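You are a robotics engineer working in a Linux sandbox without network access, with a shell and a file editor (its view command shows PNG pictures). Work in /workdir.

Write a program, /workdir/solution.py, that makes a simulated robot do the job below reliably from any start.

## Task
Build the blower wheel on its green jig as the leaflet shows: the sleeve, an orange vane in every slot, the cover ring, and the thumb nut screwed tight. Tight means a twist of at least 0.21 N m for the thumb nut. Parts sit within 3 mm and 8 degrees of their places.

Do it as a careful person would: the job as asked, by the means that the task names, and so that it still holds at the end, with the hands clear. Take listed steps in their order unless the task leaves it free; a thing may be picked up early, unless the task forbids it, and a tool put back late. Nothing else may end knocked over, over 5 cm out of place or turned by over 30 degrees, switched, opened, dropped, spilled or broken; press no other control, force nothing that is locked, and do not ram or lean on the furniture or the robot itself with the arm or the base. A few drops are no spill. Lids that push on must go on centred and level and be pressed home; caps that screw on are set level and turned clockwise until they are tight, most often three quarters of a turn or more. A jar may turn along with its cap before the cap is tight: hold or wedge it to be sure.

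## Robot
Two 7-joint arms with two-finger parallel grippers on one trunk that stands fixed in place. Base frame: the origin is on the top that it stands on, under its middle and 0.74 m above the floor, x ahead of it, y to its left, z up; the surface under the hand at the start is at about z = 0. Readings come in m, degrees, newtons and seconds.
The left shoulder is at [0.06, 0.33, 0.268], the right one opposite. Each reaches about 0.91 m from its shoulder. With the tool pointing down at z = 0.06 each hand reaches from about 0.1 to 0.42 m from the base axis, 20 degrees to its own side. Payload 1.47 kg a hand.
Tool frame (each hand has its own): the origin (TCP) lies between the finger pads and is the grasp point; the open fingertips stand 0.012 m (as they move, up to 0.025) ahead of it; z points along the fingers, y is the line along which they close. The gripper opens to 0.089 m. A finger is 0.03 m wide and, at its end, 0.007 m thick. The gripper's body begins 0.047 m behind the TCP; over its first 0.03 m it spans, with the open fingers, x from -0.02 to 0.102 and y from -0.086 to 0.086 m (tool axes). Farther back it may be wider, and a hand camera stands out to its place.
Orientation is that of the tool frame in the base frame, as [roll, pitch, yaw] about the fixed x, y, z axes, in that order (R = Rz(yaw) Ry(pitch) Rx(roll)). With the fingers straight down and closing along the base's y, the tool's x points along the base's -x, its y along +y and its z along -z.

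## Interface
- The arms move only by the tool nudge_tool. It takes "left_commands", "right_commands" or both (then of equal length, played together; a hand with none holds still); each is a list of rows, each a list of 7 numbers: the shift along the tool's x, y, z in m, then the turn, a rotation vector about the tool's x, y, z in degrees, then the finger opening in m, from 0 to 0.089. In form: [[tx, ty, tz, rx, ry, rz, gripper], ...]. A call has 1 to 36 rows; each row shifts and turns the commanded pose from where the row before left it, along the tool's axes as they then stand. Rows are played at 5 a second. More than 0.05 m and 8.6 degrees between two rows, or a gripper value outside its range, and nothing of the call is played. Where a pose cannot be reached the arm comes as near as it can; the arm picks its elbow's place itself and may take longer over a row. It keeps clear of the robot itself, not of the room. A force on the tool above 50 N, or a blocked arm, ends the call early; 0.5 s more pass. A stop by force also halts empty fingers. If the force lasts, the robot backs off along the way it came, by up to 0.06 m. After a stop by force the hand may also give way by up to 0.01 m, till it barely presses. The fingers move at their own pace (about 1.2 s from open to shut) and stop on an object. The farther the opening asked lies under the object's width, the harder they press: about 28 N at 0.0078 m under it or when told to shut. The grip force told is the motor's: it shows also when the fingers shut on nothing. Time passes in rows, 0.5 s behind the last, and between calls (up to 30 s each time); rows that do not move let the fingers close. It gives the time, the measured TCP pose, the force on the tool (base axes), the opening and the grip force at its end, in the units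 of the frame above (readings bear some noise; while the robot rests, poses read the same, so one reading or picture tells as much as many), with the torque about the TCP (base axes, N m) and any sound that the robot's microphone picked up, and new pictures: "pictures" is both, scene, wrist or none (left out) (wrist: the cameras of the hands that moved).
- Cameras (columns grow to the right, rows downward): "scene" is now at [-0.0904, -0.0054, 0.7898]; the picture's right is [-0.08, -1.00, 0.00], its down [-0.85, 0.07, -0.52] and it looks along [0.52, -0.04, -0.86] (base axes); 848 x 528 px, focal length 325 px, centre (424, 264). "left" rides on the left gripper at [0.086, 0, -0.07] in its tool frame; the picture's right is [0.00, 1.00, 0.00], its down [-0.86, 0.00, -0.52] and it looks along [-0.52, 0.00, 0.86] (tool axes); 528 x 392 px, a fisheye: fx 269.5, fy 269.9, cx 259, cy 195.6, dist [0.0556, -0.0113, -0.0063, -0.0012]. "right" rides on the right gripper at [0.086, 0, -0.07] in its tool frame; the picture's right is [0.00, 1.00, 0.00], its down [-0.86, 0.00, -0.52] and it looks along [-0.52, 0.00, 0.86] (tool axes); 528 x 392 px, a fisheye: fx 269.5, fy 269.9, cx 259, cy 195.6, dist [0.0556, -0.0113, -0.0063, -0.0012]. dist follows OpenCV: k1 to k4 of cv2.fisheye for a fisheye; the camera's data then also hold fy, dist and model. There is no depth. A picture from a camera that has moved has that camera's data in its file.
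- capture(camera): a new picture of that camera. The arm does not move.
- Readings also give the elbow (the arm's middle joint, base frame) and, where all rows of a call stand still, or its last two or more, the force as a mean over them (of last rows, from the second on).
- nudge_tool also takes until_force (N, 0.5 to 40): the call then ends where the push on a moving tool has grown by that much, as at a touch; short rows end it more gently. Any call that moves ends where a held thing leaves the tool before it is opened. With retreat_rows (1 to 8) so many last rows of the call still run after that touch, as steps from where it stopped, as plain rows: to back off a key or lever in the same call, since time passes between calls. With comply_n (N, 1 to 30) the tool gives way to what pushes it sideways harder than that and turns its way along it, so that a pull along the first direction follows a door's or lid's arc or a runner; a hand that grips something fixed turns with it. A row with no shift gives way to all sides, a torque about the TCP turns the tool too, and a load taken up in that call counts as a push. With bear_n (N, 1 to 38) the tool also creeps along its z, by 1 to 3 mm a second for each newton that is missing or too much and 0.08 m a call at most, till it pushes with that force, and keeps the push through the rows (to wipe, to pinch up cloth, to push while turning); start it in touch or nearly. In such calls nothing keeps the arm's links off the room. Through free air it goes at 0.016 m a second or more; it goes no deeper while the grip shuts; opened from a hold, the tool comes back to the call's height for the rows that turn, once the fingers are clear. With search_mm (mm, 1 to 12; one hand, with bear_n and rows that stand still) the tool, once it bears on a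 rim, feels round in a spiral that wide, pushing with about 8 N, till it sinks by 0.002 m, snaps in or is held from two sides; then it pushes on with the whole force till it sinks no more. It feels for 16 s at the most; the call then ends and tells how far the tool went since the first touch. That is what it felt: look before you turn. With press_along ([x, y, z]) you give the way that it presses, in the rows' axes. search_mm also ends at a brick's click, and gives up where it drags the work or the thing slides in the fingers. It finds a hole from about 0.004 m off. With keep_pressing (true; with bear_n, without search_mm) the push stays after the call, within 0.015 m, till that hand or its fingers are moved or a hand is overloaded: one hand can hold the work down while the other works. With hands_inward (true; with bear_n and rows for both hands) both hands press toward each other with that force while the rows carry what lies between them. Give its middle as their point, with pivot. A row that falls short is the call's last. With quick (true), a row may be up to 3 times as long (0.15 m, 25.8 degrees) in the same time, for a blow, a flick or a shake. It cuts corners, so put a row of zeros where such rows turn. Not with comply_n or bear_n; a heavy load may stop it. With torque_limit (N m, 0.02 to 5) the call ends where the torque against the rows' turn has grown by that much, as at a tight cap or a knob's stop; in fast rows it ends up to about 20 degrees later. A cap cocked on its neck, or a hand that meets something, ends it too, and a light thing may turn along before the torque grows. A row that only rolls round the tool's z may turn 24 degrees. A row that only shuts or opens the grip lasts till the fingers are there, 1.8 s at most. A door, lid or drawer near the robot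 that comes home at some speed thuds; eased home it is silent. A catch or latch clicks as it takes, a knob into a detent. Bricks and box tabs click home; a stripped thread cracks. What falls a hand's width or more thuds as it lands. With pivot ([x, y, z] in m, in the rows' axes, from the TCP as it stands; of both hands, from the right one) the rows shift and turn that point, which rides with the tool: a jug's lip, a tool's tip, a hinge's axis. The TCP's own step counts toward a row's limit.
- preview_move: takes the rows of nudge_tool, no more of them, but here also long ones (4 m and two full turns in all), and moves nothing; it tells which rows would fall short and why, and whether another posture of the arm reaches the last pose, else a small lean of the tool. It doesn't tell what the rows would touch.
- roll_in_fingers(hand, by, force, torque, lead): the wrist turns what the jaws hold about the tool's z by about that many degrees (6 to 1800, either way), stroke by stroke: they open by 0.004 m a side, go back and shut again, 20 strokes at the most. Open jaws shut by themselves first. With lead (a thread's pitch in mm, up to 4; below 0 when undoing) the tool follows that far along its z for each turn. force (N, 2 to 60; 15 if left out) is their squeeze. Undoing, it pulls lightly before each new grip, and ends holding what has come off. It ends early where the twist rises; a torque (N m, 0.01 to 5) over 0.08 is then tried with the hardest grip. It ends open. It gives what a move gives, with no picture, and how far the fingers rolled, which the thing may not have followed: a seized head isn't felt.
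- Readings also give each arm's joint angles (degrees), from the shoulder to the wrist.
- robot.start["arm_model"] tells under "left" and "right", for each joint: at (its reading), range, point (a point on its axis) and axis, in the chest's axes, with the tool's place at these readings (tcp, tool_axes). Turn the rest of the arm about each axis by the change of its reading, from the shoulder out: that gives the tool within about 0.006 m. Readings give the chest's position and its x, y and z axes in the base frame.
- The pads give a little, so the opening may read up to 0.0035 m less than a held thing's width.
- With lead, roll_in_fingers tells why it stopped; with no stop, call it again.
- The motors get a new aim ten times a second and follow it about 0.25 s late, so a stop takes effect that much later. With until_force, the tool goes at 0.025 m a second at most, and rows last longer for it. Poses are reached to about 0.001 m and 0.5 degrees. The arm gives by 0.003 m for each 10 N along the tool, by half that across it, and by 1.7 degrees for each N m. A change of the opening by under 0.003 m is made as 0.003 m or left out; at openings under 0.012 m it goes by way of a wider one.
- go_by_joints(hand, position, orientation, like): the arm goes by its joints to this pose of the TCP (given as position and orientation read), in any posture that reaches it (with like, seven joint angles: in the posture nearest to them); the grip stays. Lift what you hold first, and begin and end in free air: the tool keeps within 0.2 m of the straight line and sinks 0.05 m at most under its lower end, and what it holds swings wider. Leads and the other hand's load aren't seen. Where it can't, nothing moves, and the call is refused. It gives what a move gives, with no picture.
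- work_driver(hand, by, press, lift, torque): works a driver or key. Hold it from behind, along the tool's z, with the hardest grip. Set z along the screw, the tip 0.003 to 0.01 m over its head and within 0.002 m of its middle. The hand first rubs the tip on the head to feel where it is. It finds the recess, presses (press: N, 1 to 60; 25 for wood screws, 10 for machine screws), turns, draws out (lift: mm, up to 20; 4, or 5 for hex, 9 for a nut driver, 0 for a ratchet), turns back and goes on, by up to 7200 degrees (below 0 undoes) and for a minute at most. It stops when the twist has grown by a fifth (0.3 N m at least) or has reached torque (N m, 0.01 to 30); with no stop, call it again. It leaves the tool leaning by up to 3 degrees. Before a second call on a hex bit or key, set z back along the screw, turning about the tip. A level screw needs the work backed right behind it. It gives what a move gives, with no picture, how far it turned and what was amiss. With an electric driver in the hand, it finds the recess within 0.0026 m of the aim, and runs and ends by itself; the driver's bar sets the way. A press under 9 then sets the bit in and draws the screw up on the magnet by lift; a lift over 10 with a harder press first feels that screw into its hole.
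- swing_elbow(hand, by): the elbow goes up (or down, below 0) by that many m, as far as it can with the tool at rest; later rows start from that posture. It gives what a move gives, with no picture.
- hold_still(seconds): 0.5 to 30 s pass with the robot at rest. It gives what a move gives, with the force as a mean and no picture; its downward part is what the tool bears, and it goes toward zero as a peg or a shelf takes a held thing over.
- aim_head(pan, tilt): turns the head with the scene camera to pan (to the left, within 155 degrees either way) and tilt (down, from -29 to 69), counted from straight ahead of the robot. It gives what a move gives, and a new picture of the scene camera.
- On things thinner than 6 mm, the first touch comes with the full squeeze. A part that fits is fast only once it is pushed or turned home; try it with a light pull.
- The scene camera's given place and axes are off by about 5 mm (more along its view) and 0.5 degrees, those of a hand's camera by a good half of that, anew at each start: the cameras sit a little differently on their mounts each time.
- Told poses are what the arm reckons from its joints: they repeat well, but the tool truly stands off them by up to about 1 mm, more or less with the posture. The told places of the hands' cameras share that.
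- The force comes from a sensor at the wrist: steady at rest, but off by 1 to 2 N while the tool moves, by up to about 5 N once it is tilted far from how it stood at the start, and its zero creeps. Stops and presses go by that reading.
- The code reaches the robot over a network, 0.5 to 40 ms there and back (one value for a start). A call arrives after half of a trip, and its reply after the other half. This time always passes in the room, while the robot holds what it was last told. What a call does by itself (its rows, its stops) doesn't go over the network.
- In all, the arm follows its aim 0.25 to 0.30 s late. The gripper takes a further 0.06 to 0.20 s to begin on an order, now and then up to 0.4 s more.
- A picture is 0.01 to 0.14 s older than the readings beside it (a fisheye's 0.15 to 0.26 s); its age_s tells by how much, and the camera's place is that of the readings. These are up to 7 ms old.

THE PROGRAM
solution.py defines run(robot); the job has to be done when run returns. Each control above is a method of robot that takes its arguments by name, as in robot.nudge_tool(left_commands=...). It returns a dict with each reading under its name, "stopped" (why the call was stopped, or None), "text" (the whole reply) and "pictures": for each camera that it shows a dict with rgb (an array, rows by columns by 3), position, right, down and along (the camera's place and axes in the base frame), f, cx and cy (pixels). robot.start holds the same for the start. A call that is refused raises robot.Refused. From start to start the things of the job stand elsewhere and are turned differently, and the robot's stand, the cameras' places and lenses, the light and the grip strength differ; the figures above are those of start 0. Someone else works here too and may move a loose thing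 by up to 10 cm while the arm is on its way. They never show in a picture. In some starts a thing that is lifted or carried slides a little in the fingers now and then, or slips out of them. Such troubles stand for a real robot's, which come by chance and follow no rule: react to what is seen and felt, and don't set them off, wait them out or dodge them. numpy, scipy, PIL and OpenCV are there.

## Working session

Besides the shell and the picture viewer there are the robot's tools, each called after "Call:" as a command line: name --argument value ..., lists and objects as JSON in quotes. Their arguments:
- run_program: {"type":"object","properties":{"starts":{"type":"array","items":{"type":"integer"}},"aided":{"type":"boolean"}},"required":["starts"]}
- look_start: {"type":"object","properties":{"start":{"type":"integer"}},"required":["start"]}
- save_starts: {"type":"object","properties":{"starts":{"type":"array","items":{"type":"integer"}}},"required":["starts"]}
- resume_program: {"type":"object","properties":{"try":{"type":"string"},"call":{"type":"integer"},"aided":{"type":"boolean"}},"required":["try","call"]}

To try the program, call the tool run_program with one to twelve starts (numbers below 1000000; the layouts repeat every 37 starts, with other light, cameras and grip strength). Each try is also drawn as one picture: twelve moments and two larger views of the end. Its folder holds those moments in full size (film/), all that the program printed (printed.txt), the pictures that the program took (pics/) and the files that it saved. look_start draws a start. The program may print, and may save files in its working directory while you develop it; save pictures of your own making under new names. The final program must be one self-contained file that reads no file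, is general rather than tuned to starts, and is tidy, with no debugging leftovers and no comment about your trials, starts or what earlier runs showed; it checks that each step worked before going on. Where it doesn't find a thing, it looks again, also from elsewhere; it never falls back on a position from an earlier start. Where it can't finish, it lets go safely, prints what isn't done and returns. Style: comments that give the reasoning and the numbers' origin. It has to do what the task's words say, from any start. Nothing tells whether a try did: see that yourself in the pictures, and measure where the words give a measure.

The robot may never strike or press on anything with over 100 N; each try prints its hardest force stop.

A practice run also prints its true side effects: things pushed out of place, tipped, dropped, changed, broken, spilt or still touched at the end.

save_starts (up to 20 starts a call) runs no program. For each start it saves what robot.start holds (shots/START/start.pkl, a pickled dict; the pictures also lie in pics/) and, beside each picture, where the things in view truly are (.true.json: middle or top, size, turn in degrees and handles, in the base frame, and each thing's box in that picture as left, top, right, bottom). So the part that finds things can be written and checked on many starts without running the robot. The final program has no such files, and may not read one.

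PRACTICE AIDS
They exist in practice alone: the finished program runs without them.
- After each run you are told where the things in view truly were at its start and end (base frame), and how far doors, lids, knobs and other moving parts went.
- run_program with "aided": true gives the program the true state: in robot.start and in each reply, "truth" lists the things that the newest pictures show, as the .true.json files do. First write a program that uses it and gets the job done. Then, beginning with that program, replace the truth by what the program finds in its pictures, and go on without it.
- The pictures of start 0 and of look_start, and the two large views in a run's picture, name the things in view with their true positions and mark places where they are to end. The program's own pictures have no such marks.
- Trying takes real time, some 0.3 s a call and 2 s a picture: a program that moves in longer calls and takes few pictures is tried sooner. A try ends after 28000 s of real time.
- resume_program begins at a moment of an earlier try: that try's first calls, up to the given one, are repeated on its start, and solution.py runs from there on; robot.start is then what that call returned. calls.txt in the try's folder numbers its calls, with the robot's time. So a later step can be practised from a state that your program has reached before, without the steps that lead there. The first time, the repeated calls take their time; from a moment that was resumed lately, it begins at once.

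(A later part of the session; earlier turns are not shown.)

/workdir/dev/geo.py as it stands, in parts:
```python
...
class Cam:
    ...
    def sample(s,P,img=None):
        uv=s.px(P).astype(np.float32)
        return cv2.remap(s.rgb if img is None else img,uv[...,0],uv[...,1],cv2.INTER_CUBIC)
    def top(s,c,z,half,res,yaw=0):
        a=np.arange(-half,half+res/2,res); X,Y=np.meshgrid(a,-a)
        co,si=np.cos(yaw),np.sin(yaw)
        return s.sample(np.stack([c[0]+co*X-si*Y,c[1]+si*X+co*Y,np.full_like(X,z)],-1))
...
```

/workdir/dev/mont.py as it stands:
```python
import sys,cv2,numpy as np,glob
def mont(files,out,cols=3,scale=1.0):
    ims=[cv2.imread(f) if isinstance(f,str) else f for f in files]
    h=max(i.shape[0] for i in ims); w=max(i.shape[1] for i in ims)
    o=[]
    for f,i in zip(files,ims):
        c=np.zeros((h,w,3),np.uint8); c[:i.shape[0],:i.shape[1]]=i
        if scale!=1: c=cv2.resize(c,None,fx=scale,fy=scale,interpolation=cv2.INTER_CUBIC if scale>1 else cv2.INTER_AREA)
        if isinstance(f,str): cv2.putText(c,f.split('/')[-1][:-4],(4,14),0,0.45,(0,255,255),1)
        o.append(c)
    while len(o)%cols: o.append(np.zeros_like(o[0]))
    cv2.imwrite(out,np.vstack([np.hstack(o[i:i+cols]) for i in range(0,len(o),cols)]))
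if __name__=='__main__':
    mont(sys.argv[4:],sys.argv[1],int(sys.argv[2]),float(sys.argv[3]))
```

Call:
run_program --starts '[1,3,4,5,8,9]' --aided true

```text
start 1: the program ran to its end; ended at 50 s after 26 calls; force stops 0; side effects: none; picture: runs/009_start1/film.png
truly, at the start (base frame, m): orange vane middle [0.234, -0.363, 0.027], turned 0.0 degrees; orange vane middle [0.234, -0.401, 0.027], turned 0.0 degrees; orange vane middle [0.234, -0.439, 0.027], turned 0.0 degrees; orange vane middle [0.234, -0.477, 0.027], turned 0.0 degrees; orange vane middle [0.29, -0.363, 0.027], turned 0.0 degrees; orange vane middle [0.29, -0.401, 0.027], turned 0.0 degrees; orange vane middle [0.29, -0.439, 0.027], turned 0.0 degrees; orange vane middle [0.29, -0.477, 0.027], turned 0.0 degrees; orange vane middle [0.346, -0.363, 0.027], turned 0.0 degrees; orange vane middle [0.346, -0.401, 0.027], turned 0.0 degrees; orange vane middle [0.346, -0.439, 0.027], turned 0.0 degrees; orange vane middle [0.346, -0.477, 0.027], turned 0.0 degrees; spacer sleeve middle [0.393, -0.149, 0.021], turned 23.0 degrees; cover ring middle [0.333, -0.003, 0.009], turned -174.0 degrees; thumb nut middle [0.124, -0.433, 0.007], turned -49.0 degrees; leaflet middle [0.571, -0.246, 0.133], turned -93.0 degrees
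truly, at the end (base frame, m): orange vane middle [0.234, -0.363, 0.027], turned 0.0 degrees; orange vane middle [0.234, -0.401, 0.027], turned 0.0 degrees; orange vane middle [0.234, -0.439, 0.027], turned 0.0 degrees; orange vane middle [0.234, -0.477, 0.027], turned 0.0 degrees; orange vane middle [0.29, -0.363, 0.027], turned 0.0 degrees; orange vane middle [0.29, -0.401, 0.027], turned 0.0 degrees; orange vane middle [0.29, -0.439, 0.027], turned 0.0 degrees; orange vane middle [0.29, -0.477, 0.027], turned 0.0 degrees; orange vane middle [0.346, -0.363, 0.027], turned 0.0 degrees; orange vane middle [0.346, -0.401, 0.027], turned 0.0 degrees; orange vane middle [0.346, -0.439, 0.027], turned 0.0 degrees; orange vane middle [0.346, -0.477, 0.027], turned 0.0 degrees; spacer sleeve middle [0.393, -0.149, 0.021], turned 23.0 degrees; cover ring middle [0.333, -0.003, 0.009], turned -174.0 degrees; thumb nut middle [0.124, -0.433, 0.007], turned -49.0 degrees; hanger spine middle [0.385, -0.65, 0.015], turned 0.0 degrees
t=4.0 p=[0.2495 0.4504 0.3394] e=[-0.5  0.4 -0.6] ea=[-0.1  0.   0. ] F=[-0.2 -0.1  0.1] T=[ 0.02 -0.04 -0.01] op=0.0887 gf=0.0 
t=9.9 p=[ 0.3598 -0.3998  0.2493] e=[-0.2  0.2 -0.7] ea=[-0.1 -0.1 -0. ] F=[-0.1 -0.5  0. ] T=[ 0.07 -0.02  0.  ] op=0.0887 gf=0.1 
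t=12.1 p=[ 0.3497 -0.1894  0.2511] e=[-0.3  0.6  1.1] ea=[ 0.2  0.2 -0.1] F=[0.1 0.4 0.1] T=[-0.06  0.01  0.  ] op=0.0887 gf=0.1 
t=14.3 p=[0.35   0.0304 0.2496] e=[ 0.   0.4 -0.4] ea=[ 0.  -0.1  0.2] F=[-0.1  0.   0.1] T=[ 0.01 -0.02  0.  ] op=0.0887 gf=0.1 
t=16.9 p=[ 0.2451 -0.2249  0.1249] e=[ 0.1  0.1 -0.1] ea=[ 0.1 -0.1  0.2] F=[ 0.1  0.  -0.1] T=[0.   0.01 0.  ] op=0.0887 gf=0.1 
t=20.3 p=[ 0.2747 -0.2556  0.1247] e=[-0.3 -0.6 -0.3] ea=[ 0.1  0.2 -0.6] F=[-0.2 -0.3  0.2] T=[ 0.03 -0.03  0.  ] op=0.0887 gf=0.1 
t=23.6 p=[ 0.3051 -0.2252  0.1249] e=[ 0.1 -0.2 -0.1] ea=[-0.3 -0.   0.4] F=[-0.3  0.2  0.1] T=[-0.03 -0.04  0.  ] op=0.0887 gf=0.1 
t=26.6 p=[ 0.2751 -0.2246  0.1252] e=[0.1 0.4 0.2] ea=[-0.  -0.3 -0.1] F=[ 0.   0.1 -0.1] T=[ 0.    0.   -0.01] op=0.0887 gf=0.1 
t=28.0 p=[ 0.2743 -0.2251  0.0749] e=[-0.7 -0.1 -0.1] ea=[ 0.2  0.3 -0.1] F=[-0.4  0.   0. ] T=[ 0.   -0.06  0.  ] op=0.0887 gf=0.1 
t=29.2 p=[ 0.275  -0.225   0.1602] e=[0.  0.  0.2] ea=[ 0.   0.1 -0.1] F=[-0.2 -0.2  0.2] T=[ 0.03 -0.02  0.  ] op=0.0887 gf=0.1 
t=33.5 p=[ 0.2533 -0.4056  0.1597] e=[ 0.5 -0.2 -0.3] ea=[-0.3 -0.1  0.3] F=[-0.1  0.1 -0.1] T=[-0.01 -0.02  0.  ] op=0.0887 gf=0.1 
t=38.5 p=[ 0.4061 -0.1861  0.1265] e=[-0.6  0.5  1.5] ea=[ 0.1  0.  -0.1] F=[ 0.2 -0.1  0.2] T=[0.02 0.02 0.  ] op=0.0887 gf=0.1 
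t=43.9 p=[ 0.3469 -0.0415  0.1249] e=[ 0.2 -0.9 -0.1] ea=[0.3 0.  0.2] F=[ 0.   0.  -0.1] T=[0. 0. 0.] op=0.0887 gf=0.2 
t=50.1 p=[ 0.1643 -0.499   0.1259] e=[-1.3  0.9  0.9] ea=[-0.2 -0.1 -0.1] F=[ 0.  -0.1  0.1] T=[0.02 0.01 0.  ] op=0.0887 gf=0.1 
END [-55.7 -56.2  -3.3 175.8  -3.1  60.1   2.2]

start 3: the program crashed; ended at 15 s after 8 calls; force stops 0; side effects: none; picture: runs/009_start3/film.png
truly, at the start (base frame, m): orange vane middle [0.184, -0.313, 0.027], turned 0.0 degrees; orange vane middle [0.184, -0.351, 0.027], turned 0.0 degrees; orange vane middle [0.184, -0.389, 0.027], turned 0.0 degrees; orange vane middle [0.184, -0.427, 0.027], turned 0.0 degrees; orange vane middle [0.24, -0.313, 0.027], turned 0.0 degrees; orange vane middle [0.24, -0.351, 0.027], turned 0.0 degrees; orange vane middle [0.24, -0.389, 0.027], turned 0.0 degrees; orange vane middle [0.24, -0.427, 0.027], turned 0.0 degrees; orange vane middle [0.296, -0.313, 0.027], turned 0.0 degrees; orange vane middle [0.296, -0.351, 0.027], turned 0.0 degrees; orange vane middle [0.296, -0.389, 0.027], turned 0.0 degrees; orange vane middle [0.296, -0.427, 0.027], turned 0.0 degrees; spacer sleeve middle [0.094, -0.161, 0.021], turned -38.0 degrees; cover ring middle [0.193, 0.019, 0.009], turned -67.0 degrees; thumb nut middle [0.363, -0.023, 0.007], turned 166.0 degrees; leaflet middle [0.511, -0.074, 0.133], turned -85.0 degrees
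truly, at the end (base frame, m): orange vane middle [0.184, -0.313, 0.027], turned 0.0 degrees; orange vane middle [0.184, -0.351, 0.027], turned 0.0 degrees; orange vane middle [0.184, -0.389, 0.027], turned 0.0 degrees; orange vane middle [0.184, -0.427, 0.027], turned 0.0 degrees; orange vane middle [0.24, -0.313, 0.027], turned 0.0 degrees; orange vane middle [0.24, -0.351, 0.027], turned 0.0 degrees; orange vane middle [0.24, -0.389, 0.027], turned 0.0 degrees; orange vane middle [0.24, -0.427, 0.027], turned 0.0 degrees; orange vane middle [0.296, -0.313, 0.027], turned 0.0 degrees; orange vane middle [0.296, -0.351, 0.027], turned 0.0 degrees; orange vane middle [0.296, -0.389, 0.027], turned 0.0 degrees; orange vane middle [0.296, -0.427, 0.027], turned 0.0 degrees; spacer sleeve middle [0.094, -0.161, 0.021], turned -38.0 degrees; cover ring middle [0.193, 0.019, 0.009], turned -67.0 degrees; thumb nut middle [0.363, -0.023, 0.007], turned 166.0 degrees; leaflet middle [0.511, -0.074, 0.133], turned -85.0 degrees
t=4.4 p=[0.2509 0.4494 0.3405] e=[ 0.9 -0.6  0.5] ea=[-0.  0.  0.] F=[0.  0.1 0.2] T=[-0.01  0.    0.  ] op=0.0889 gf=0.1 
t=10.4 p=[ 0.3601 -0.3995  0.2491] e=[ 0.1  0.5 -0.9] ea=[ 0.   0.2 -0. ] F=[-0.1 -0.2  0.1] T=[ 0.04 -0.02  0.  ] op=0.0889 gf=0.0 
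t=12.6 p=[ 0.3492 -0.1904  0.2501] e=[-0.8 -0.4  0.1] ea=[ 0.1 -0.1  0. ] F=[-0.2 -0.2 -0.1] T=[ 0.03 -0.02  0.  ] op=0.0889 gf=0.0 
t=14.8 p=[0.3502 0.0296 0.2501] e=[ 0.2 -0.4  0.1] ea=[-0.1 -0.  -0. ] F=[-0.2 -0.2  0.1] T=[ 0.04 -0.03 -0.02] op=0.0889 gf=0.0 
Traceback (most recent call last):
  File "solution.py", line 61, in run
    c=np.array(list(T['wheel disc'])[0])*[1,1,0]
                    ~^^^^^^^^^^^^^^
KeyError: 'wheel disc'

start 4: the program ran to its end; ended at 47 s after 26 calls; force stops 0; side effects: none; picture: runs/009_start4/film.png
truly, at the start (base frame, m): orange vane middle [0.234, -0.313, 0.027], turned 0.0 degrees; orange vane middle [0.234, -0.351, 0.027], turned 0.0 degrees; orange vane middle [0.234, -0.389, 0.027], turned 0.0 degrees; orange vane middle [0.234, -0.427, 0.027], turned 0.0 degrees; orange vane middle [0.29, -0.313, 0.027], turned 0.0 degrees; orange vane middle [0.29, -0.351, 0.027], turned 0.0 degrees; orange vane middle [0.29, -0.389, 0.027], turned 0.0 degrees; orange vane middle [0.29, -0.427, 0.027], turned 0.0 degrees; orange vane middle [0.346, -0.313, 0.027], turned 0.0 degrees; orange vane middle [0.346, -0.351, 0.027], turned 0.0 degrees; orange vane middle [0.346, -0.389, 0.027], turned 0.0 degrees; orange vane middle [0.346, -0.427, 0.027], turned 0.0 degrees; spacer sleeve middle [0.125, -0.127, 0.021], turned -48.0 degrees; cover ring middle [0.26, 0.029, 0.009], turned -79.0 degrees; thumb nut middle [0.486, -0.347, 0.007], turned 107.0 degrees; leaflet middle [0.505, -0.074, 0.133], turned -85.0 degrees
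truly, at the end (base frame, m): orange vane middle [0.234, -0.313, 0.027], turned 0.0 degrees; orange vane middle [0.234, -0.351, 0.027], turned 0.0 degrees; orange vane middle [0.234, -0.389, 0.027], turned 0.0 degrees; orange vane middle [0.234, -0.427, 0.027], turned 0.0 degrees; orange vane middle [0.29, -0.313, 0.027], turned 0.0 degrees; orange vane middle [0.29, -0.351, 0.027], turned 0.0 degrees; orange vane middle [0.29, -0.389, 0.027], turned 0.0 degrees; orange vane middle [0.29, -0.427, 0.027], turned 0.0 degrees; orange vane middle [0.346, -0.313, 0.027], turned 0.0 degrees; orange vane middle [0.346, -0.351, 0.027], turned 0.0 degrees; orange vane middle [0.346, -0.389, 0.027], turned 0.0 degrees; orange vane middle [0.346, -0.427, 0.027], turned 0.0 degrees; spacer sleeve middle [0.125, -0.127, 0.021], turned -48.0 degrees; cover ring middle [0.26, 0.029, 0.009], turned -79.0 degrees; thumb nut middle [0.486, -0.347, 0.007], turned 107.0 degrees; hanger spine middle [0.385, -0.6, 0.015], turned 0.0 degrees
t=4.6 p=[0.2501 0.4495 0.3411] e=[ 0.1 -0.5  1.1] ea=[-0.  0. -0.] F=[ 0.1  0.1 -0.1] T=[-0.01  0.   -0.01] op=0.089 gf=0.1 
t=10.5 p=[ 0.3606 -0.4002  0.2498] e=[ 0.6 -0.2 -0.2] ea=[-0.2  0.2  0. ] F=[-0.2  0.   0.2] T=[ 0.   -0.02  0.  ] op=0.089 gf=0.0 
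t=12.7 p=[ 0.3493 -0.1895  0.2508] e=[-0.7  0.5  0.8] ea=[ 0.2 -0.1 -0.1] F=[0.4 0.  0. ] T=[0.   0.05 0.01] op=0.089 gf=0.2 
t=14.8 p=[0.3502 0.0299 0.25  ] e=[ 0.2 -0.1  0. ] ea=[ 0.   0.1 -0.1] F=[ 0.3  0.3 -0.1] T=[-0.04  0.04  0.  ] op=0.089 gf=0.0 
t=17.1 p=[ 0.2455 -0.1753  0.1241] e=[ 0.5 -0.3 -0.9] ea=[ 0.   0.1 -0.1] F=[-0.1  0.2 -0.1] T=[-0.02 -0.02  0.  ] op=0.089 gf=0.0 
t=20.5 p=[ 0.2756 -0.2052  0.1257] e=[ 0.6 -0.2  0.7] ea=[ 0.3 -0.2  0.4] F=[ 0.1  0.2 -0.3] T=[-0.02  0.02  0.  ] op=0.089 gf=0.0 
t=23.8 p=[ 0.3049 -0.1751  0.1241] e=[-0.1 -0.1 -0.9] ea=[-0.2 -0.1 -0.1] F=[0.1 0.3 0.1] T=[-0.04  0.02  0.  ] op=0.089 gf=0.0 
t=26.8 p=[ 0.2746 -0.1751  0.126 ] e=[-0.4 -0.1  1. ] ea=[-0.2  0.1 -0.1] F=[ 0.1  0.1 -0.1] T=[-0.01  0.02  0.01] op=0.089 gf=0.1 
t=28.1 p=[ 0.2748 -0.1747  0.0746] e=[-0.2  0.3 -0.4] ea=[-0.1 -0.   0.1] F=[ 0.   0.1 -0.1] T=[-0.01  0.01  0.  ] op=0.089 gf=0.0 
t=29.2 p=[ 0.2746 -0.1751  0.1604] e=[-0.4 -0.1  0.4] ea=[ 0.4 -0.2 -0. ] F=[-0.3  0.1 -0.4] T=[-0.02 -0.04  0.  ] op=0.089 gf=0.0 
t=33.4 p=[ 0.2575 -0.3637  0.1604] e=[0.5 0.6 0.4] ea=[-0.3  0.1  0.1] F=[-0.1  0.2  0.1] T=[-0.03 -0.02  0.  ] op=0.089 gf=0.1 
t=37.5 p=[ 0.1212 -0.1401  0.1255] e=[ 0.2 -0.6  0.5] ea=[ 0.1 -0.3 -0. ] F=[0.4 0.1 0. ] T=[-0.01  0.06  0.01] op=0.089 gf=0.1 
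t=41.9 p=[ 0.2407 -0.006   0.124 ] e=[ 0.2 -0.1 -1. ] ea=[-0.1  0.4  0. ] F=[-0.2  0.2  0.1] T=[-0.03 -0.03  0.  ] op=0.089 gf=0.1 
t=46.8 p=[ 0.4995 -0.3852  0.1259] e=[-0.2 -0.6  0.9] ea=[ 0.2 -0.3 -0.3] F=[-0.2  0.3 -0.3] T=[-0.04 -0.03  0.01] op=0.089 gf=0.0 
END [  -5.6    2.9   -1.7  131.8    0.5   44.9 -117.3]

start 5: the program crashed; ended at 15 s after 8 calls; force stops 0; side effects: none; picture: runs/009_start5/film.png
truly, at the start (base frame, m): orange vane middle [0.184, -0.263, 0.027], turned 0.0 degrees; orange vane middle [0.184, -0.301, 0.027], turned 0.0 degrees; orange vane middle [0.184, -0.339, 0.027], turned 0.0 degrees; orange vane middle [0.184, -0.377, 0.027], turned 0.0 degrees; orange vane middle [0.24, -0.263, 0.027], turned 0.0 degrees; orange vane middle [0.24, -0.301, 0.027], turned 0.0 degrees; orange vane middle [0.24, -0.339, 0.027], turned 0.0 degrees; orange vane middle [0.24, -0.377, 0.027], turned 0.0 degrees; orange vane middle [0.296, -0.263, 0.027], turned 0.0 degrees; orange vane middle [0.296, -0.301, 0.027], turned 0.0 degrees; orange vane middle [0.296, -0.339, 0.027], turned 0.0 degrees; orange vane middle [0.296, -0.377, 0.027], turned 0.0 degrees; spacer sleeve middle [0.064, -0.196, 0.021], turned 136.0 degrees; cover ring middle [0.29, 0.072, 0.009], turned -81.0 degrees; thumb nut middle [0.354, -0.123, 0.007], turned -58.0 degrees; leaflet middle [0.519, -0.125, 0.133], turned -90.0 degrees
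truly, at the end (base frame, m): orange vane middle [0.184, -0.263, 0.027], turned 0.0 degrees; orange vane middle [0.184, -0.301, 0.027], turned 0.0 degrees; orange vane middle [0.184, -0.339, 0.027], turned 0.0 degrees; orange vane middle [0.184, -0.377, 0.027], turned 0.0 degrees; orange vane middle [0.24, -0.263, 0.027], turned 0.0 degrees; orange vane middle [0.24, -0.301, 0.027], turned 0.0 degrees; orange vane middle [0.24, -0.339, 0.027], turned 0.0 degrees; orange vane middle [0.24, -0.377, 0.027], turned 0.0 degrees; orange vane middle [0.296, -0.263, 0.027], turned 0.0 degrees; orange vane middle [0.296, -0.301, 0.027], turned 0.0 degrees; orange vane middle [0.296, -0.339, 0.027], turned 0.0 degrees; orange vane middle [0.296, -0.377, 0.027], turned 0.0 degrees; spacer sleeve middle [0.064, -0.196, 0.021], turned 136.0 degrees; cover ring middle [0.29, 0.072, 0.009], turned -81.0 degrees; thumb nut middle [0.354, -0.123, 0.007], turned -58.0 degrees; leaflet middle [0.519, -0.125, 0.133], turned -90.0 degrees
t=4.6 p=[0.2504 0.4497 0.3412] e=[ 0.4 -0.3  1.2] ea=[-0.1 -0.   0. ] F=[0.4 0.  0. ] T=[ 0.    0.06 -0.01] op=0.0888 gf=0.1 
t=10.6 p=[ 0.36   -0.4001  0.25  ] e=[ 0.  -0.1  0. ] ea=[-0.1 -0.  -0. ] F=[ 0.  -0.1 -0.1] T=[ 0.01 -0.01  0.  ] op=0.0888 gf=0.1 
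t=12.8 p=[ 0.3498 -0.1899  0.2505] e=[-0.2  0.1  0.5] ea=[0.1 0.  0. ] F=[ 0.  -0.5 -0.1] T=[ 0.07  0.   -0.01] op=0.0888 gf=0.1 
t=15.0 p=[0.3501 0.0305 0.2502] e=[0.1 0.5 0.2] ea=[-0.  0.  0.] F=[-0.1 -0.4  0. ] T=[ 0.06  0.   -0.01] op=0.0888 gf=0.0 
Traceback (most recent call last):
  File "solution.py", line 61, in run
    c=np.array(list(T['wheel disc'])[0])*[1,1,0]
                    ~^^^^^^^^^^^^^^
KeyError: 'wheel disc'

start 8: the program ran to its end; ended at 48 s after 26 calls; force stops 0; side effects: none; picture: runs/009_start8/film.png
truly, at the start (base frame, m): orange vane middle [0.234, -0.363, 0.027], turned 0.0 degrees; orange vane middle [0.234, -0.401, 0.027], turned 0.0 degrees; orange vane middle [0.234, -0.439, 0.027], turned 0.0 degrees; orange vane middle [0.234, -0.477, 0.027], turned 0.0 degrees; orange vane middle [0.29, -0.363, 0.027], turned 0.0 degrees; orange vane middle [0.29, -0.401, 0.027], turned 0.0 degrees; orange vane middle [0.29, -0.439, 0.027], turned 0.0 degrees; orange vane middle [0.29, -0.477, 0.027], turned 0.0 degrees; orange vane middle [0.346, -0.363, 0.027], turned 0.0 degrees; orange vane middle [0.346, -0.401, 0.027], turned 0.0 degrees; orange vane middle [0.346, -0.439, 0.027], turned 0.0 degrees; orange vane middle [0.346, -0.477, 0.027], turned 0.0 degrees; spacer sleeve middle [0.43, -0.243, 0.021], turned 110.0 degrees; cover ring middle [0.257, -0.025, 0.009], turned -163.0 degrees; thumb nut middle [0.118, -0.258, 0.007], turned 40.0 degrees; small black dome nut middle [0.455, 0.14, 0.012], turned -82.0 degrees
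truly, at the end (base frame, m): orange vane middle [0.234, -0.363, 0.027], turned 0.0 degrees; orange vane middle [0.234, -0.401, 0.027], turned 0.0 degrees; orange vane middle [0.234, -0.439, 0.027], turned 0.0 degrees; orange vane middle [0.234, -0.477, 0.027], turned 0.0 degrees; orange vane middle [0.29, -0.363, 0.027], turned 0.0 degrees; orange vane middle [0.29, -0.401, 0.027], turned 0.0 degrees; orange vane middle [0.29, -0.439, 0.027], turned 0.0 degrees; orange vane middle [0.29, -0.477, 0.027], turned 0.0 degrees; orange vane middle [0.346, -0.363, 0.027], turned 0.0 degrees; orange vane middle [0.346, -0.401, 0.027], turned 0.0 degrees; orange vane middle [0.346, -0.439, 0.027], turned 0.0 degrees; orange vane middle [0.346, -0.477, 0.027], turned 0.0 degrees; spacer sleeve middle [0.43, -0.243, 0.021], turned 110.0 degrees; cover ring middle [0.257, -0.025, 0.009], turned -163.0 degrees; thumb nut middle [0.118, -0.258, 0.007], turned 40.0 degrees; wheel disc middle [0.275, -0.225, 0.053], turned -90.0 degrees
t=4.4 p=[0.2503 0.4496 0.3406] e=[ 0.3 -0.4  0.6] ea=[-0.   0.1  0. ] F=[-0.1  0.1  0.1] T=[-0.01 -0.01  0.  ] op=0.0887 gf=0.0 
t=10.4 p=[ 0.3602 -0.4001  0.2498] e=[ 0.2 -0.1 -0.2] ea=[-0.1  0.3  0. ] F=[ 0.2 -0.5  0. ] T=[0.06 0.03 0.  ] op=0.0887 gf=0.2 
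t=12.6 p=[ 0.35   -0.1901  0.2506] e=[ 0.  -0.1  0.6] ea=[ 0.3 -0.3  0. ] F=[-0.1 -0.6 -0.2] T=[ 0.08 -0.02 -0.01] op=0.0887 gf=0.1 
t=14.8 p=[0.3506 0.0303 0.2495] e=[ 0.6  0.3 -0.5] ea=[-0.2 -0.1 -0.1] F=[ 0.3 -0.6  0.1] T=[0.09 0.05 0.  ] op=0.0887 gf=0.1 
t=17.4 p=[ 0.2444 -0.2245  0.1247] e=[-0.6  0.5 -0.3] ea=[-0.2 -0.1 -0.1] F=[-0.1 -0.5 -0.1] T=[ 0.07 -0.02  0.01] op=0.0887 gf=0.1 
t=20.8 p=[ 0.2755 -0.2555  0.1252] e=[ 0.5 -0.5  0.2] ea=[ 0.3  0.3 -0.1] F=[-0.1 -0.2 -0.2] T=[ 0.04 -0.02 -0.01] op=0.0887 gf=0.0 
t=24.2 p=[ 0.3052 -0.2249  0.1253] e=[0.2 0.1 0.3] ea=[-0.1 -0.2  0.2] F=[ 0.  -0.2 -0.2] T=[ 0.02 -0.02 -0.01] op=0.0887 gf=0.0 
t=27.1 p=[ 0.2746 -0.2253  0.1251] e=[-0.4 -0.3  0.1] ea=[0.1 0.3 0. ] F=[-0.6 -0.3 -0.3] T=[ 0.03 -0.1   0.01] op=0.0887 gf=0.0 
t=28.5 p=[ 0.2748 -0.2252  0.0747] e=[-0.2 -0.2 -0.3] ea=[-0.1 -0.1  0.1] F=[ 0.1 -0.7  0. ] T=[0.11 0.   0.  ] op=0.0887 gf=0.1 
t=29.7 p=[ 0.2748 -0.2245  0.1597] e=[-0.2  0.5 -0.3] ea=[-0.1 -0.2  0.1] F=[ 0.  -0.1 -0.1] T=[ 0.01 -0.02 -0.02] op=0.0887 gf=0.1 
t=34.1 p=[ 0.2526 -0.4059  0.1603] e=[-0.2 -0.5  0.3] ea=[ 0.2  0.1 -0.1] F=[ 0.  -0.6 -0.4] T=[ 0.08 -0.01 -0.01] op=0.0887 gf=0.0 
t=39.1 p=[ 0.4439 -0.2805  0.1249] e=[ 0.2  0.1 -0.1] ea=[-0.2 -0.3 -0.1] F=[ 0.  -0.2 -0.2] T=[ 0.03 -0.02  0.  ] op=0.0887 gf=0.1 
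t=43.9 p=[ 0.2348 -0.0595  0.1267] e=[-0.5 -0.9  1.7] ea=[0.2 0.2 0.2] F=[ 0.3 -0.3 -0.2] T=[0.05 0.04 0.  ] op=0.0887 gf=0.0 
t=47.6 p=[ 0.1848 -0.1744  0.1248] e=[-0.7 -0.2 -0.2] ea=[-0.1 -0.1 -0. ] F=[ 0.1 -0.1 -0.2] T=[ 0.02 -0.01  0.  ] op=0.0887 gf=0.0 
END [ 23.3 -62.   32.8 174.1  31.2  66.9 -24.3]

start 9: the program crashed; ended at 15 s after 8 calls; force stops 0; side effects: none; picture: runs/009_start9/film.png
truly, at the start (base frame, m): orange vane middle [0.184, -0.313, 0.027], turned 0.0 degrees; orange vane middle [0.184, -0.351, 0.027], turned 0.0 degrees; orange vane middle [0.184, -0.389, 0.027], turned 0.0 degrees; orange vane middle [0.184, -0.427, 0.027], turned 0.0 degrees; orange vane middle [0.24, -0.313, 0.027], turned 0.0 degrees; orange vane middle [0.24, -0.351, 0.027], turned 0.0 degrees; orange vane middle [0.24, -0.389, 0.027], turned 0.0 degrees; orange vane middle [0.24, -0.427, 0.027], turned 0.0 degrees; orange vane middle [0.296, -0.313, 0.027], turned 0.0 degrees; orange vane middle [0.296, -0.351, 0.027], turned 0.0 degrees; orange vane middle [0.296, -0.389, 0.027], turned 0.0 degrees; orange vane middle [0.296, -0.427, 0.027], turned 0.0 degrees; spacer sleeve middle [0.381, -0.421, 0.021], turned 21.0 degrees; cover ring middle [0.281, 0.044, 0.009], turned -137.0 degrees; thumb nut middle [0.114, -0.222, 0.007], turned -53.0 degrees; leaflet middle [0.523, -0.168, 0.133], turned -89.0 degrees
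truly, at the end (base frame, m): orange vane middle [0.184, -0.313, 0.027], turned 0.0 degrees; orange vane middle [0.184, -0.351, 0.027], turned 0.0 degrees; orange vane middle [0.184, -0.389, 0.027], turned 0.0 degrees; orange vane middle [0.184, -0.427, 0.027], turned 0.0 degrees; orange vane middle [0.24, -0.313, 0.027], turned 0.0 degrees; orange vane middle [0.24, -0.351, 0.027], turned 0.0 degrees; orange vane middle [0.24, -0.389, 0.027], turned 0.0 degrees; orange vane middle [0.24, -0.427, 0.027], turned 0.0 degrees; orange vane middle [0.296, -0.313, 0.027], turned 0.0 degrees; orange vane middle [0.296, -0.351, 0.027], turned 0.0 degrees; orange vane middle [0.296, -0.389, 0.027], turned 0.0 degrees; orange vane middle [0.296, -0.427, 0.027], turned 0.0 degrees; spacer sleeve middle [0.381, -0.421, 0.021], turned 21.0 degrees; cover ring middle [0.281, 0.044, 0.009], turned -137.0 degrees; thumb nut middle [0.114, -0.222, 0.007], turned -53.0 degrees; small black dome nut middle [0.405, 0.19, 0.012], turned -82.0 degrees
t=4.3 p=[0.2492 0.4502 0.3407] e=[-0.8  0.2  0.7] ea=[0. 0. 0.] F=[ 0.1 -0.5  0.4] T=[ 0.07  0.02 -0.01] op=0.0889 gf=0.0 
t=10.3 p=[ 0.3601 -0.4001  0.2504] e=[ 0.1 -0.1  0.4] ea=[-0.2  0.1 -0.2] F=[-0.3 -0.3  0. ] T=[ 0.03 -0.04  0.  ] op=0.0889 gf=0.0 
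t=12.5 p=[ 0.3492 -0.1897  0.2502] e=[-0.8  0.3  0.2] ea=[ 0.2 -0.2 -0.1] F=[ 0.1 -0.2 -0.1] T=[ 0.03  0.03 -0.01] op=0.0889 gf=0.1 
t=14.6 p=[0.3488 0.0299 0.2501] e=[-1.2 -0.1  0.1] ea=[-0.1 -0.   0.2] F=[ 0.2 -0.1 -0.2] T=[0.   0.03 0.01] op=0.0889 gf=0.0 
Traceback (most recent call last):
  File "solution.py", line 61, in run
    c=np.array(list(T['wheel disc'])[0])*[1,1,0]
                    ~^^^^^^^^^^^^^^
KeyError: 'wheel disc'
```

```bash
cd /workdir; ls runs; grep -a -h "reach\|END" runs/0{09,1?}_start*/printed.txt | cut -c1-250
```

```text
002_start1
004_start0
005_start0
006_start0
007_start0
008_start0
009_start1
009_start3
009_start4
009_start5
009_start8
009_start9
END [-55.7 -56.2  -3.3 175.8  -3.1  60.1   2.2]
END [  -5.6    2.9   -1.7  131.8    0.5   44.9 -117.3]
END [ 23.3 -62.   32.8 174.1  31.2  66.9 -24.3]grep: runs/01?_start*/printed.txt: No such file or directory
```

```bash
cd /workdir; python3 dev/mont.py /tmp/a.png 3 1 $(ls runs/009_start5/pics/*_right.png | sed -n 2,4p) $(ls runs/009_start8/pics/*_right.png | sed -n '2,3p;9,12p') $(ls runs/009_start4/pics/*_right.png | sed -n '10p;12p') $(ls runs/009_start1/pics/*_right.png | sed -n '10p')
```

```text
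(no output)
```

View /tmp/a.png

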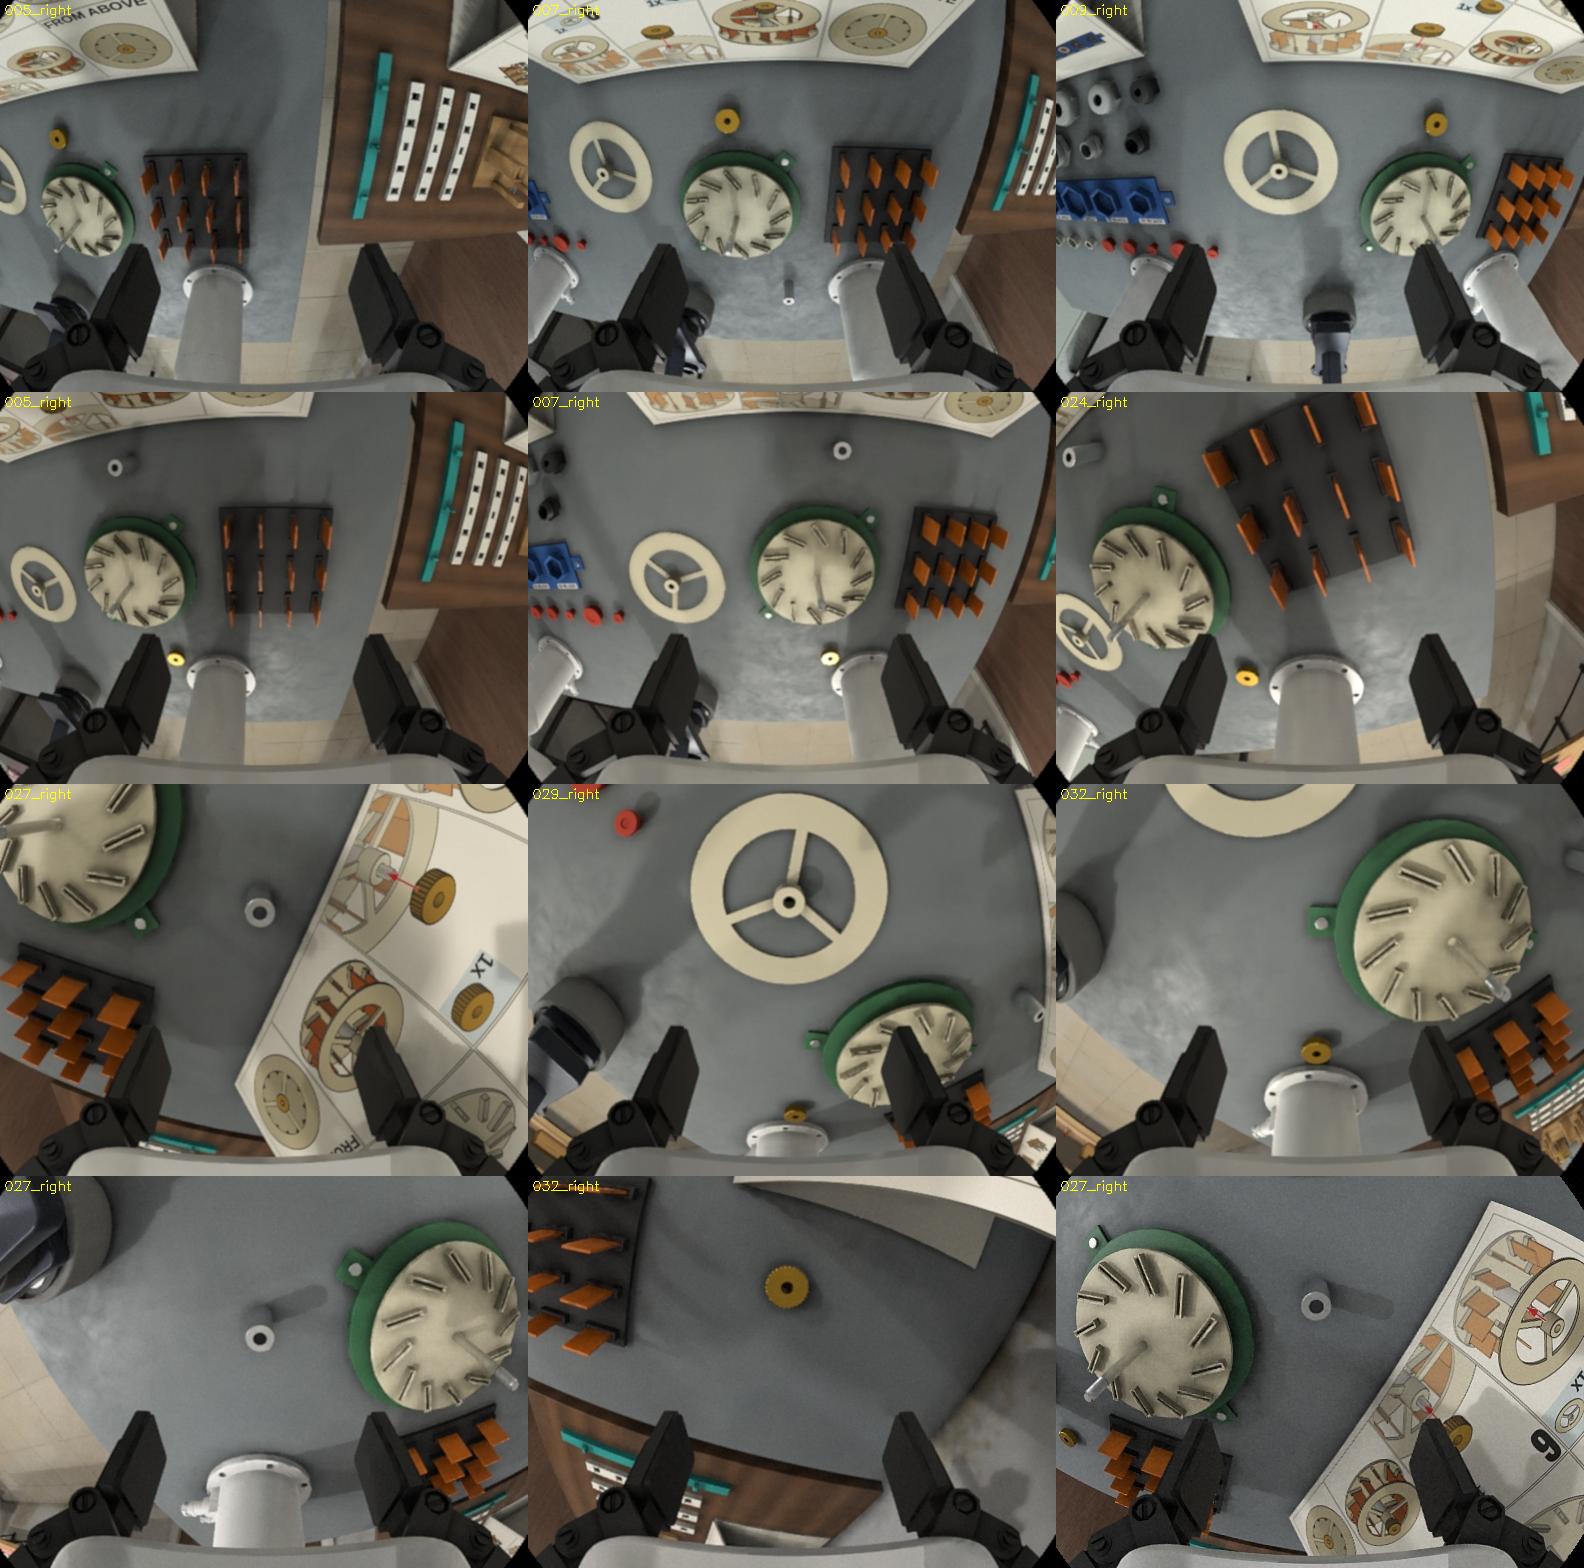

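```bash
cd /workdir; cat > dev/g3.py <<'E'
import sys; sys.path.insert(0,'dev')
from geo import *
np.set_printoptions(suppress=True,linewidth=200,precision=2)
rows=[]
for s in (1,4,8):
    T=pickle.load(open(f'runs/009_start{s}/truth.pkl','rb')); row=[]
    for tag,n,z,half in (('sleeve','spacer sleeve',0.042,0.02),('nut','thumb nut',0.014,0.02),('ring','cover ring',0.017,0.02),('ring','cover ring',0.003,0.08)):
        p=list(pickle.load(open(glob.glob(f'runs/009_start{s}/snap*{tag}.pkl')[0],'rb'))['pictures'].values())[0]
        t=Cam(p).top(list(T[n])[0],z,half,half/160)[...,::-1].copy()
        for m in range(0,321,8): t[:(10 if m%40==0 else 4),m]=(0,0,255)
        row.append(t)
    p=list(pickle.load(open(glob.glob(f'runs/009_start{s}/snap*v.pkl')[0],'rb'))['pictures'].values())[0]
    row.append(Cam(p).top(np.mean(list(T['orange vane']),0),0.048,0.08,0.0005)[...,::-1].copy())
    rows.append(np.hstack(row))
cv2.imwrite('/tmp/a.png',np.vstack(rows))
# colours in the start pictures
for s in range(0,37,2):
    st=pickle.load(open(f'shots/{s}/start.pkl','rb')); p=st['pictures']['scene']; c=Cam(p); out=[]
    for t in json.load(open(f'shots/{s}/pics/000_scene.true.json'))['things']:
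        if t['name']=='cover ring':
            a=np.radians(np.arange(0,360,10))
            for r in (0.063,0.09):
                out.append(np.median(c.sample(np.stack([t['centre'][0]+r*np.cos(a),t['centre'][1]+r*np.sin(a),0*a+0.003],-1)[None])[0],0))
    q=st['pictures']['left']['rgb'][378:388,200:320].reshape(-1,3).mean(0); q2=st['pictures']['right']['rgb'][378:388,200:320].reshape(-1,3).mean(0)
    print(s,out,q/q[1],q2/q2[1],q2[1].round())
E
python3 dev/g3.py
```

```text
0 [array([155., 148., 120.]), array([77.5, 79.5, 76.5])] [1.01 1.   0.92] [1.04 1.   0.93] 162.0
2 [array([173. , 165. , 137.5]), array([91.5, 94. , 92. ])] [1.03 1.   0.95] [1.   1.   0.96] 169.0
4 [array([170. , 165.5, 140. ]), array([87. , 92.5, 91.5])] [1.04 1.   0.96] [1.03 1.   0.96] 197.0
6 [array([178., 170., 147.]), array([91.5, 95. , 96. ])] [0.96 1.   0.99] [1.02 1.   0.93] 150.0
8 [array([171. , 169.5, 145. ]), array([84. , 91. , 91.5])] [1.02 1.   0.96] [1.03 1.   0.94] 187.0
10 [array([165. , 170.5, 162. ]), array([ 85. ,  97. , 108.5])] [0.95 1.   1.07] [0.96 1.   1.04] 152.0
12 [array([128.5, 124.5, 105. ]), array([65., 69., 70.])] [1.   1.   0.97] [0.99 1.   0.95] 111.0
14 [array([151.5, 135.5, 109. ]), array([84. , 81.5, 75.5])] [1.05 1.   0.92] [0.98 1.   0.95] 94.0
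16 [array([204. , 196.5, 167. ]), array([104.5, 109.5, 107.5])] [1.02 1.   0.96] [1.   1.   0.94] 132.0
18 [array([160.5, 152.5, 131.5]), array([86.5, 87. , 85.5])] [1.02 1.   0.95] [1.   1.   0.97] 148.0
20 [array([148.5, 144. , 122.5]), array([75., 80., 80.])] [1.04 1.   0.95] [1.03 1.   0.93] 128.0
22 [array([177.5, 167. , 139. ]), array([91. , 93. , 90.5])] [1.03 1.   0.96] [1.   1.   0.96] 223.0
24 [array([174., 168., 148.]), array([90. , 94.5, 97. ])] [0.97 1.   1.01] [0.97 1.   1.01] 121.0
26 [array([138.5, 139. , 120.5]), array([73., 79., 80.])] [1.   1.   0.95] [1.   1.   0.94] 106.0
28 [array([140. , 135. , 112.5]), array([71.5, 75.5, 75. ])] [1.04 1.   0.93] [1.   1.   0.96] 172.0
30 [array([142. , 143.5, 130.5]), array([72. , 79.5, 86. ])] [1.01 1.   0.96] [1.   1.   1.01] 140.0
32 [array([172., 164., 144.]), array([90., 92., 96.])] [1.02 1.   0.97] [1.04 1.   0.98] 173.0
34 [array([179.5, 171. , 146. ]), array([92.5, 95.5, 95. ])] [1.04 1.   0.93] [1.02 1.   0.94] 154.0
36 [array([172., 168., 150.]), array([88.5, 94. , 98.5])] [0.99 1.   1.02] [1.01 1.   1.01] 194.0
```

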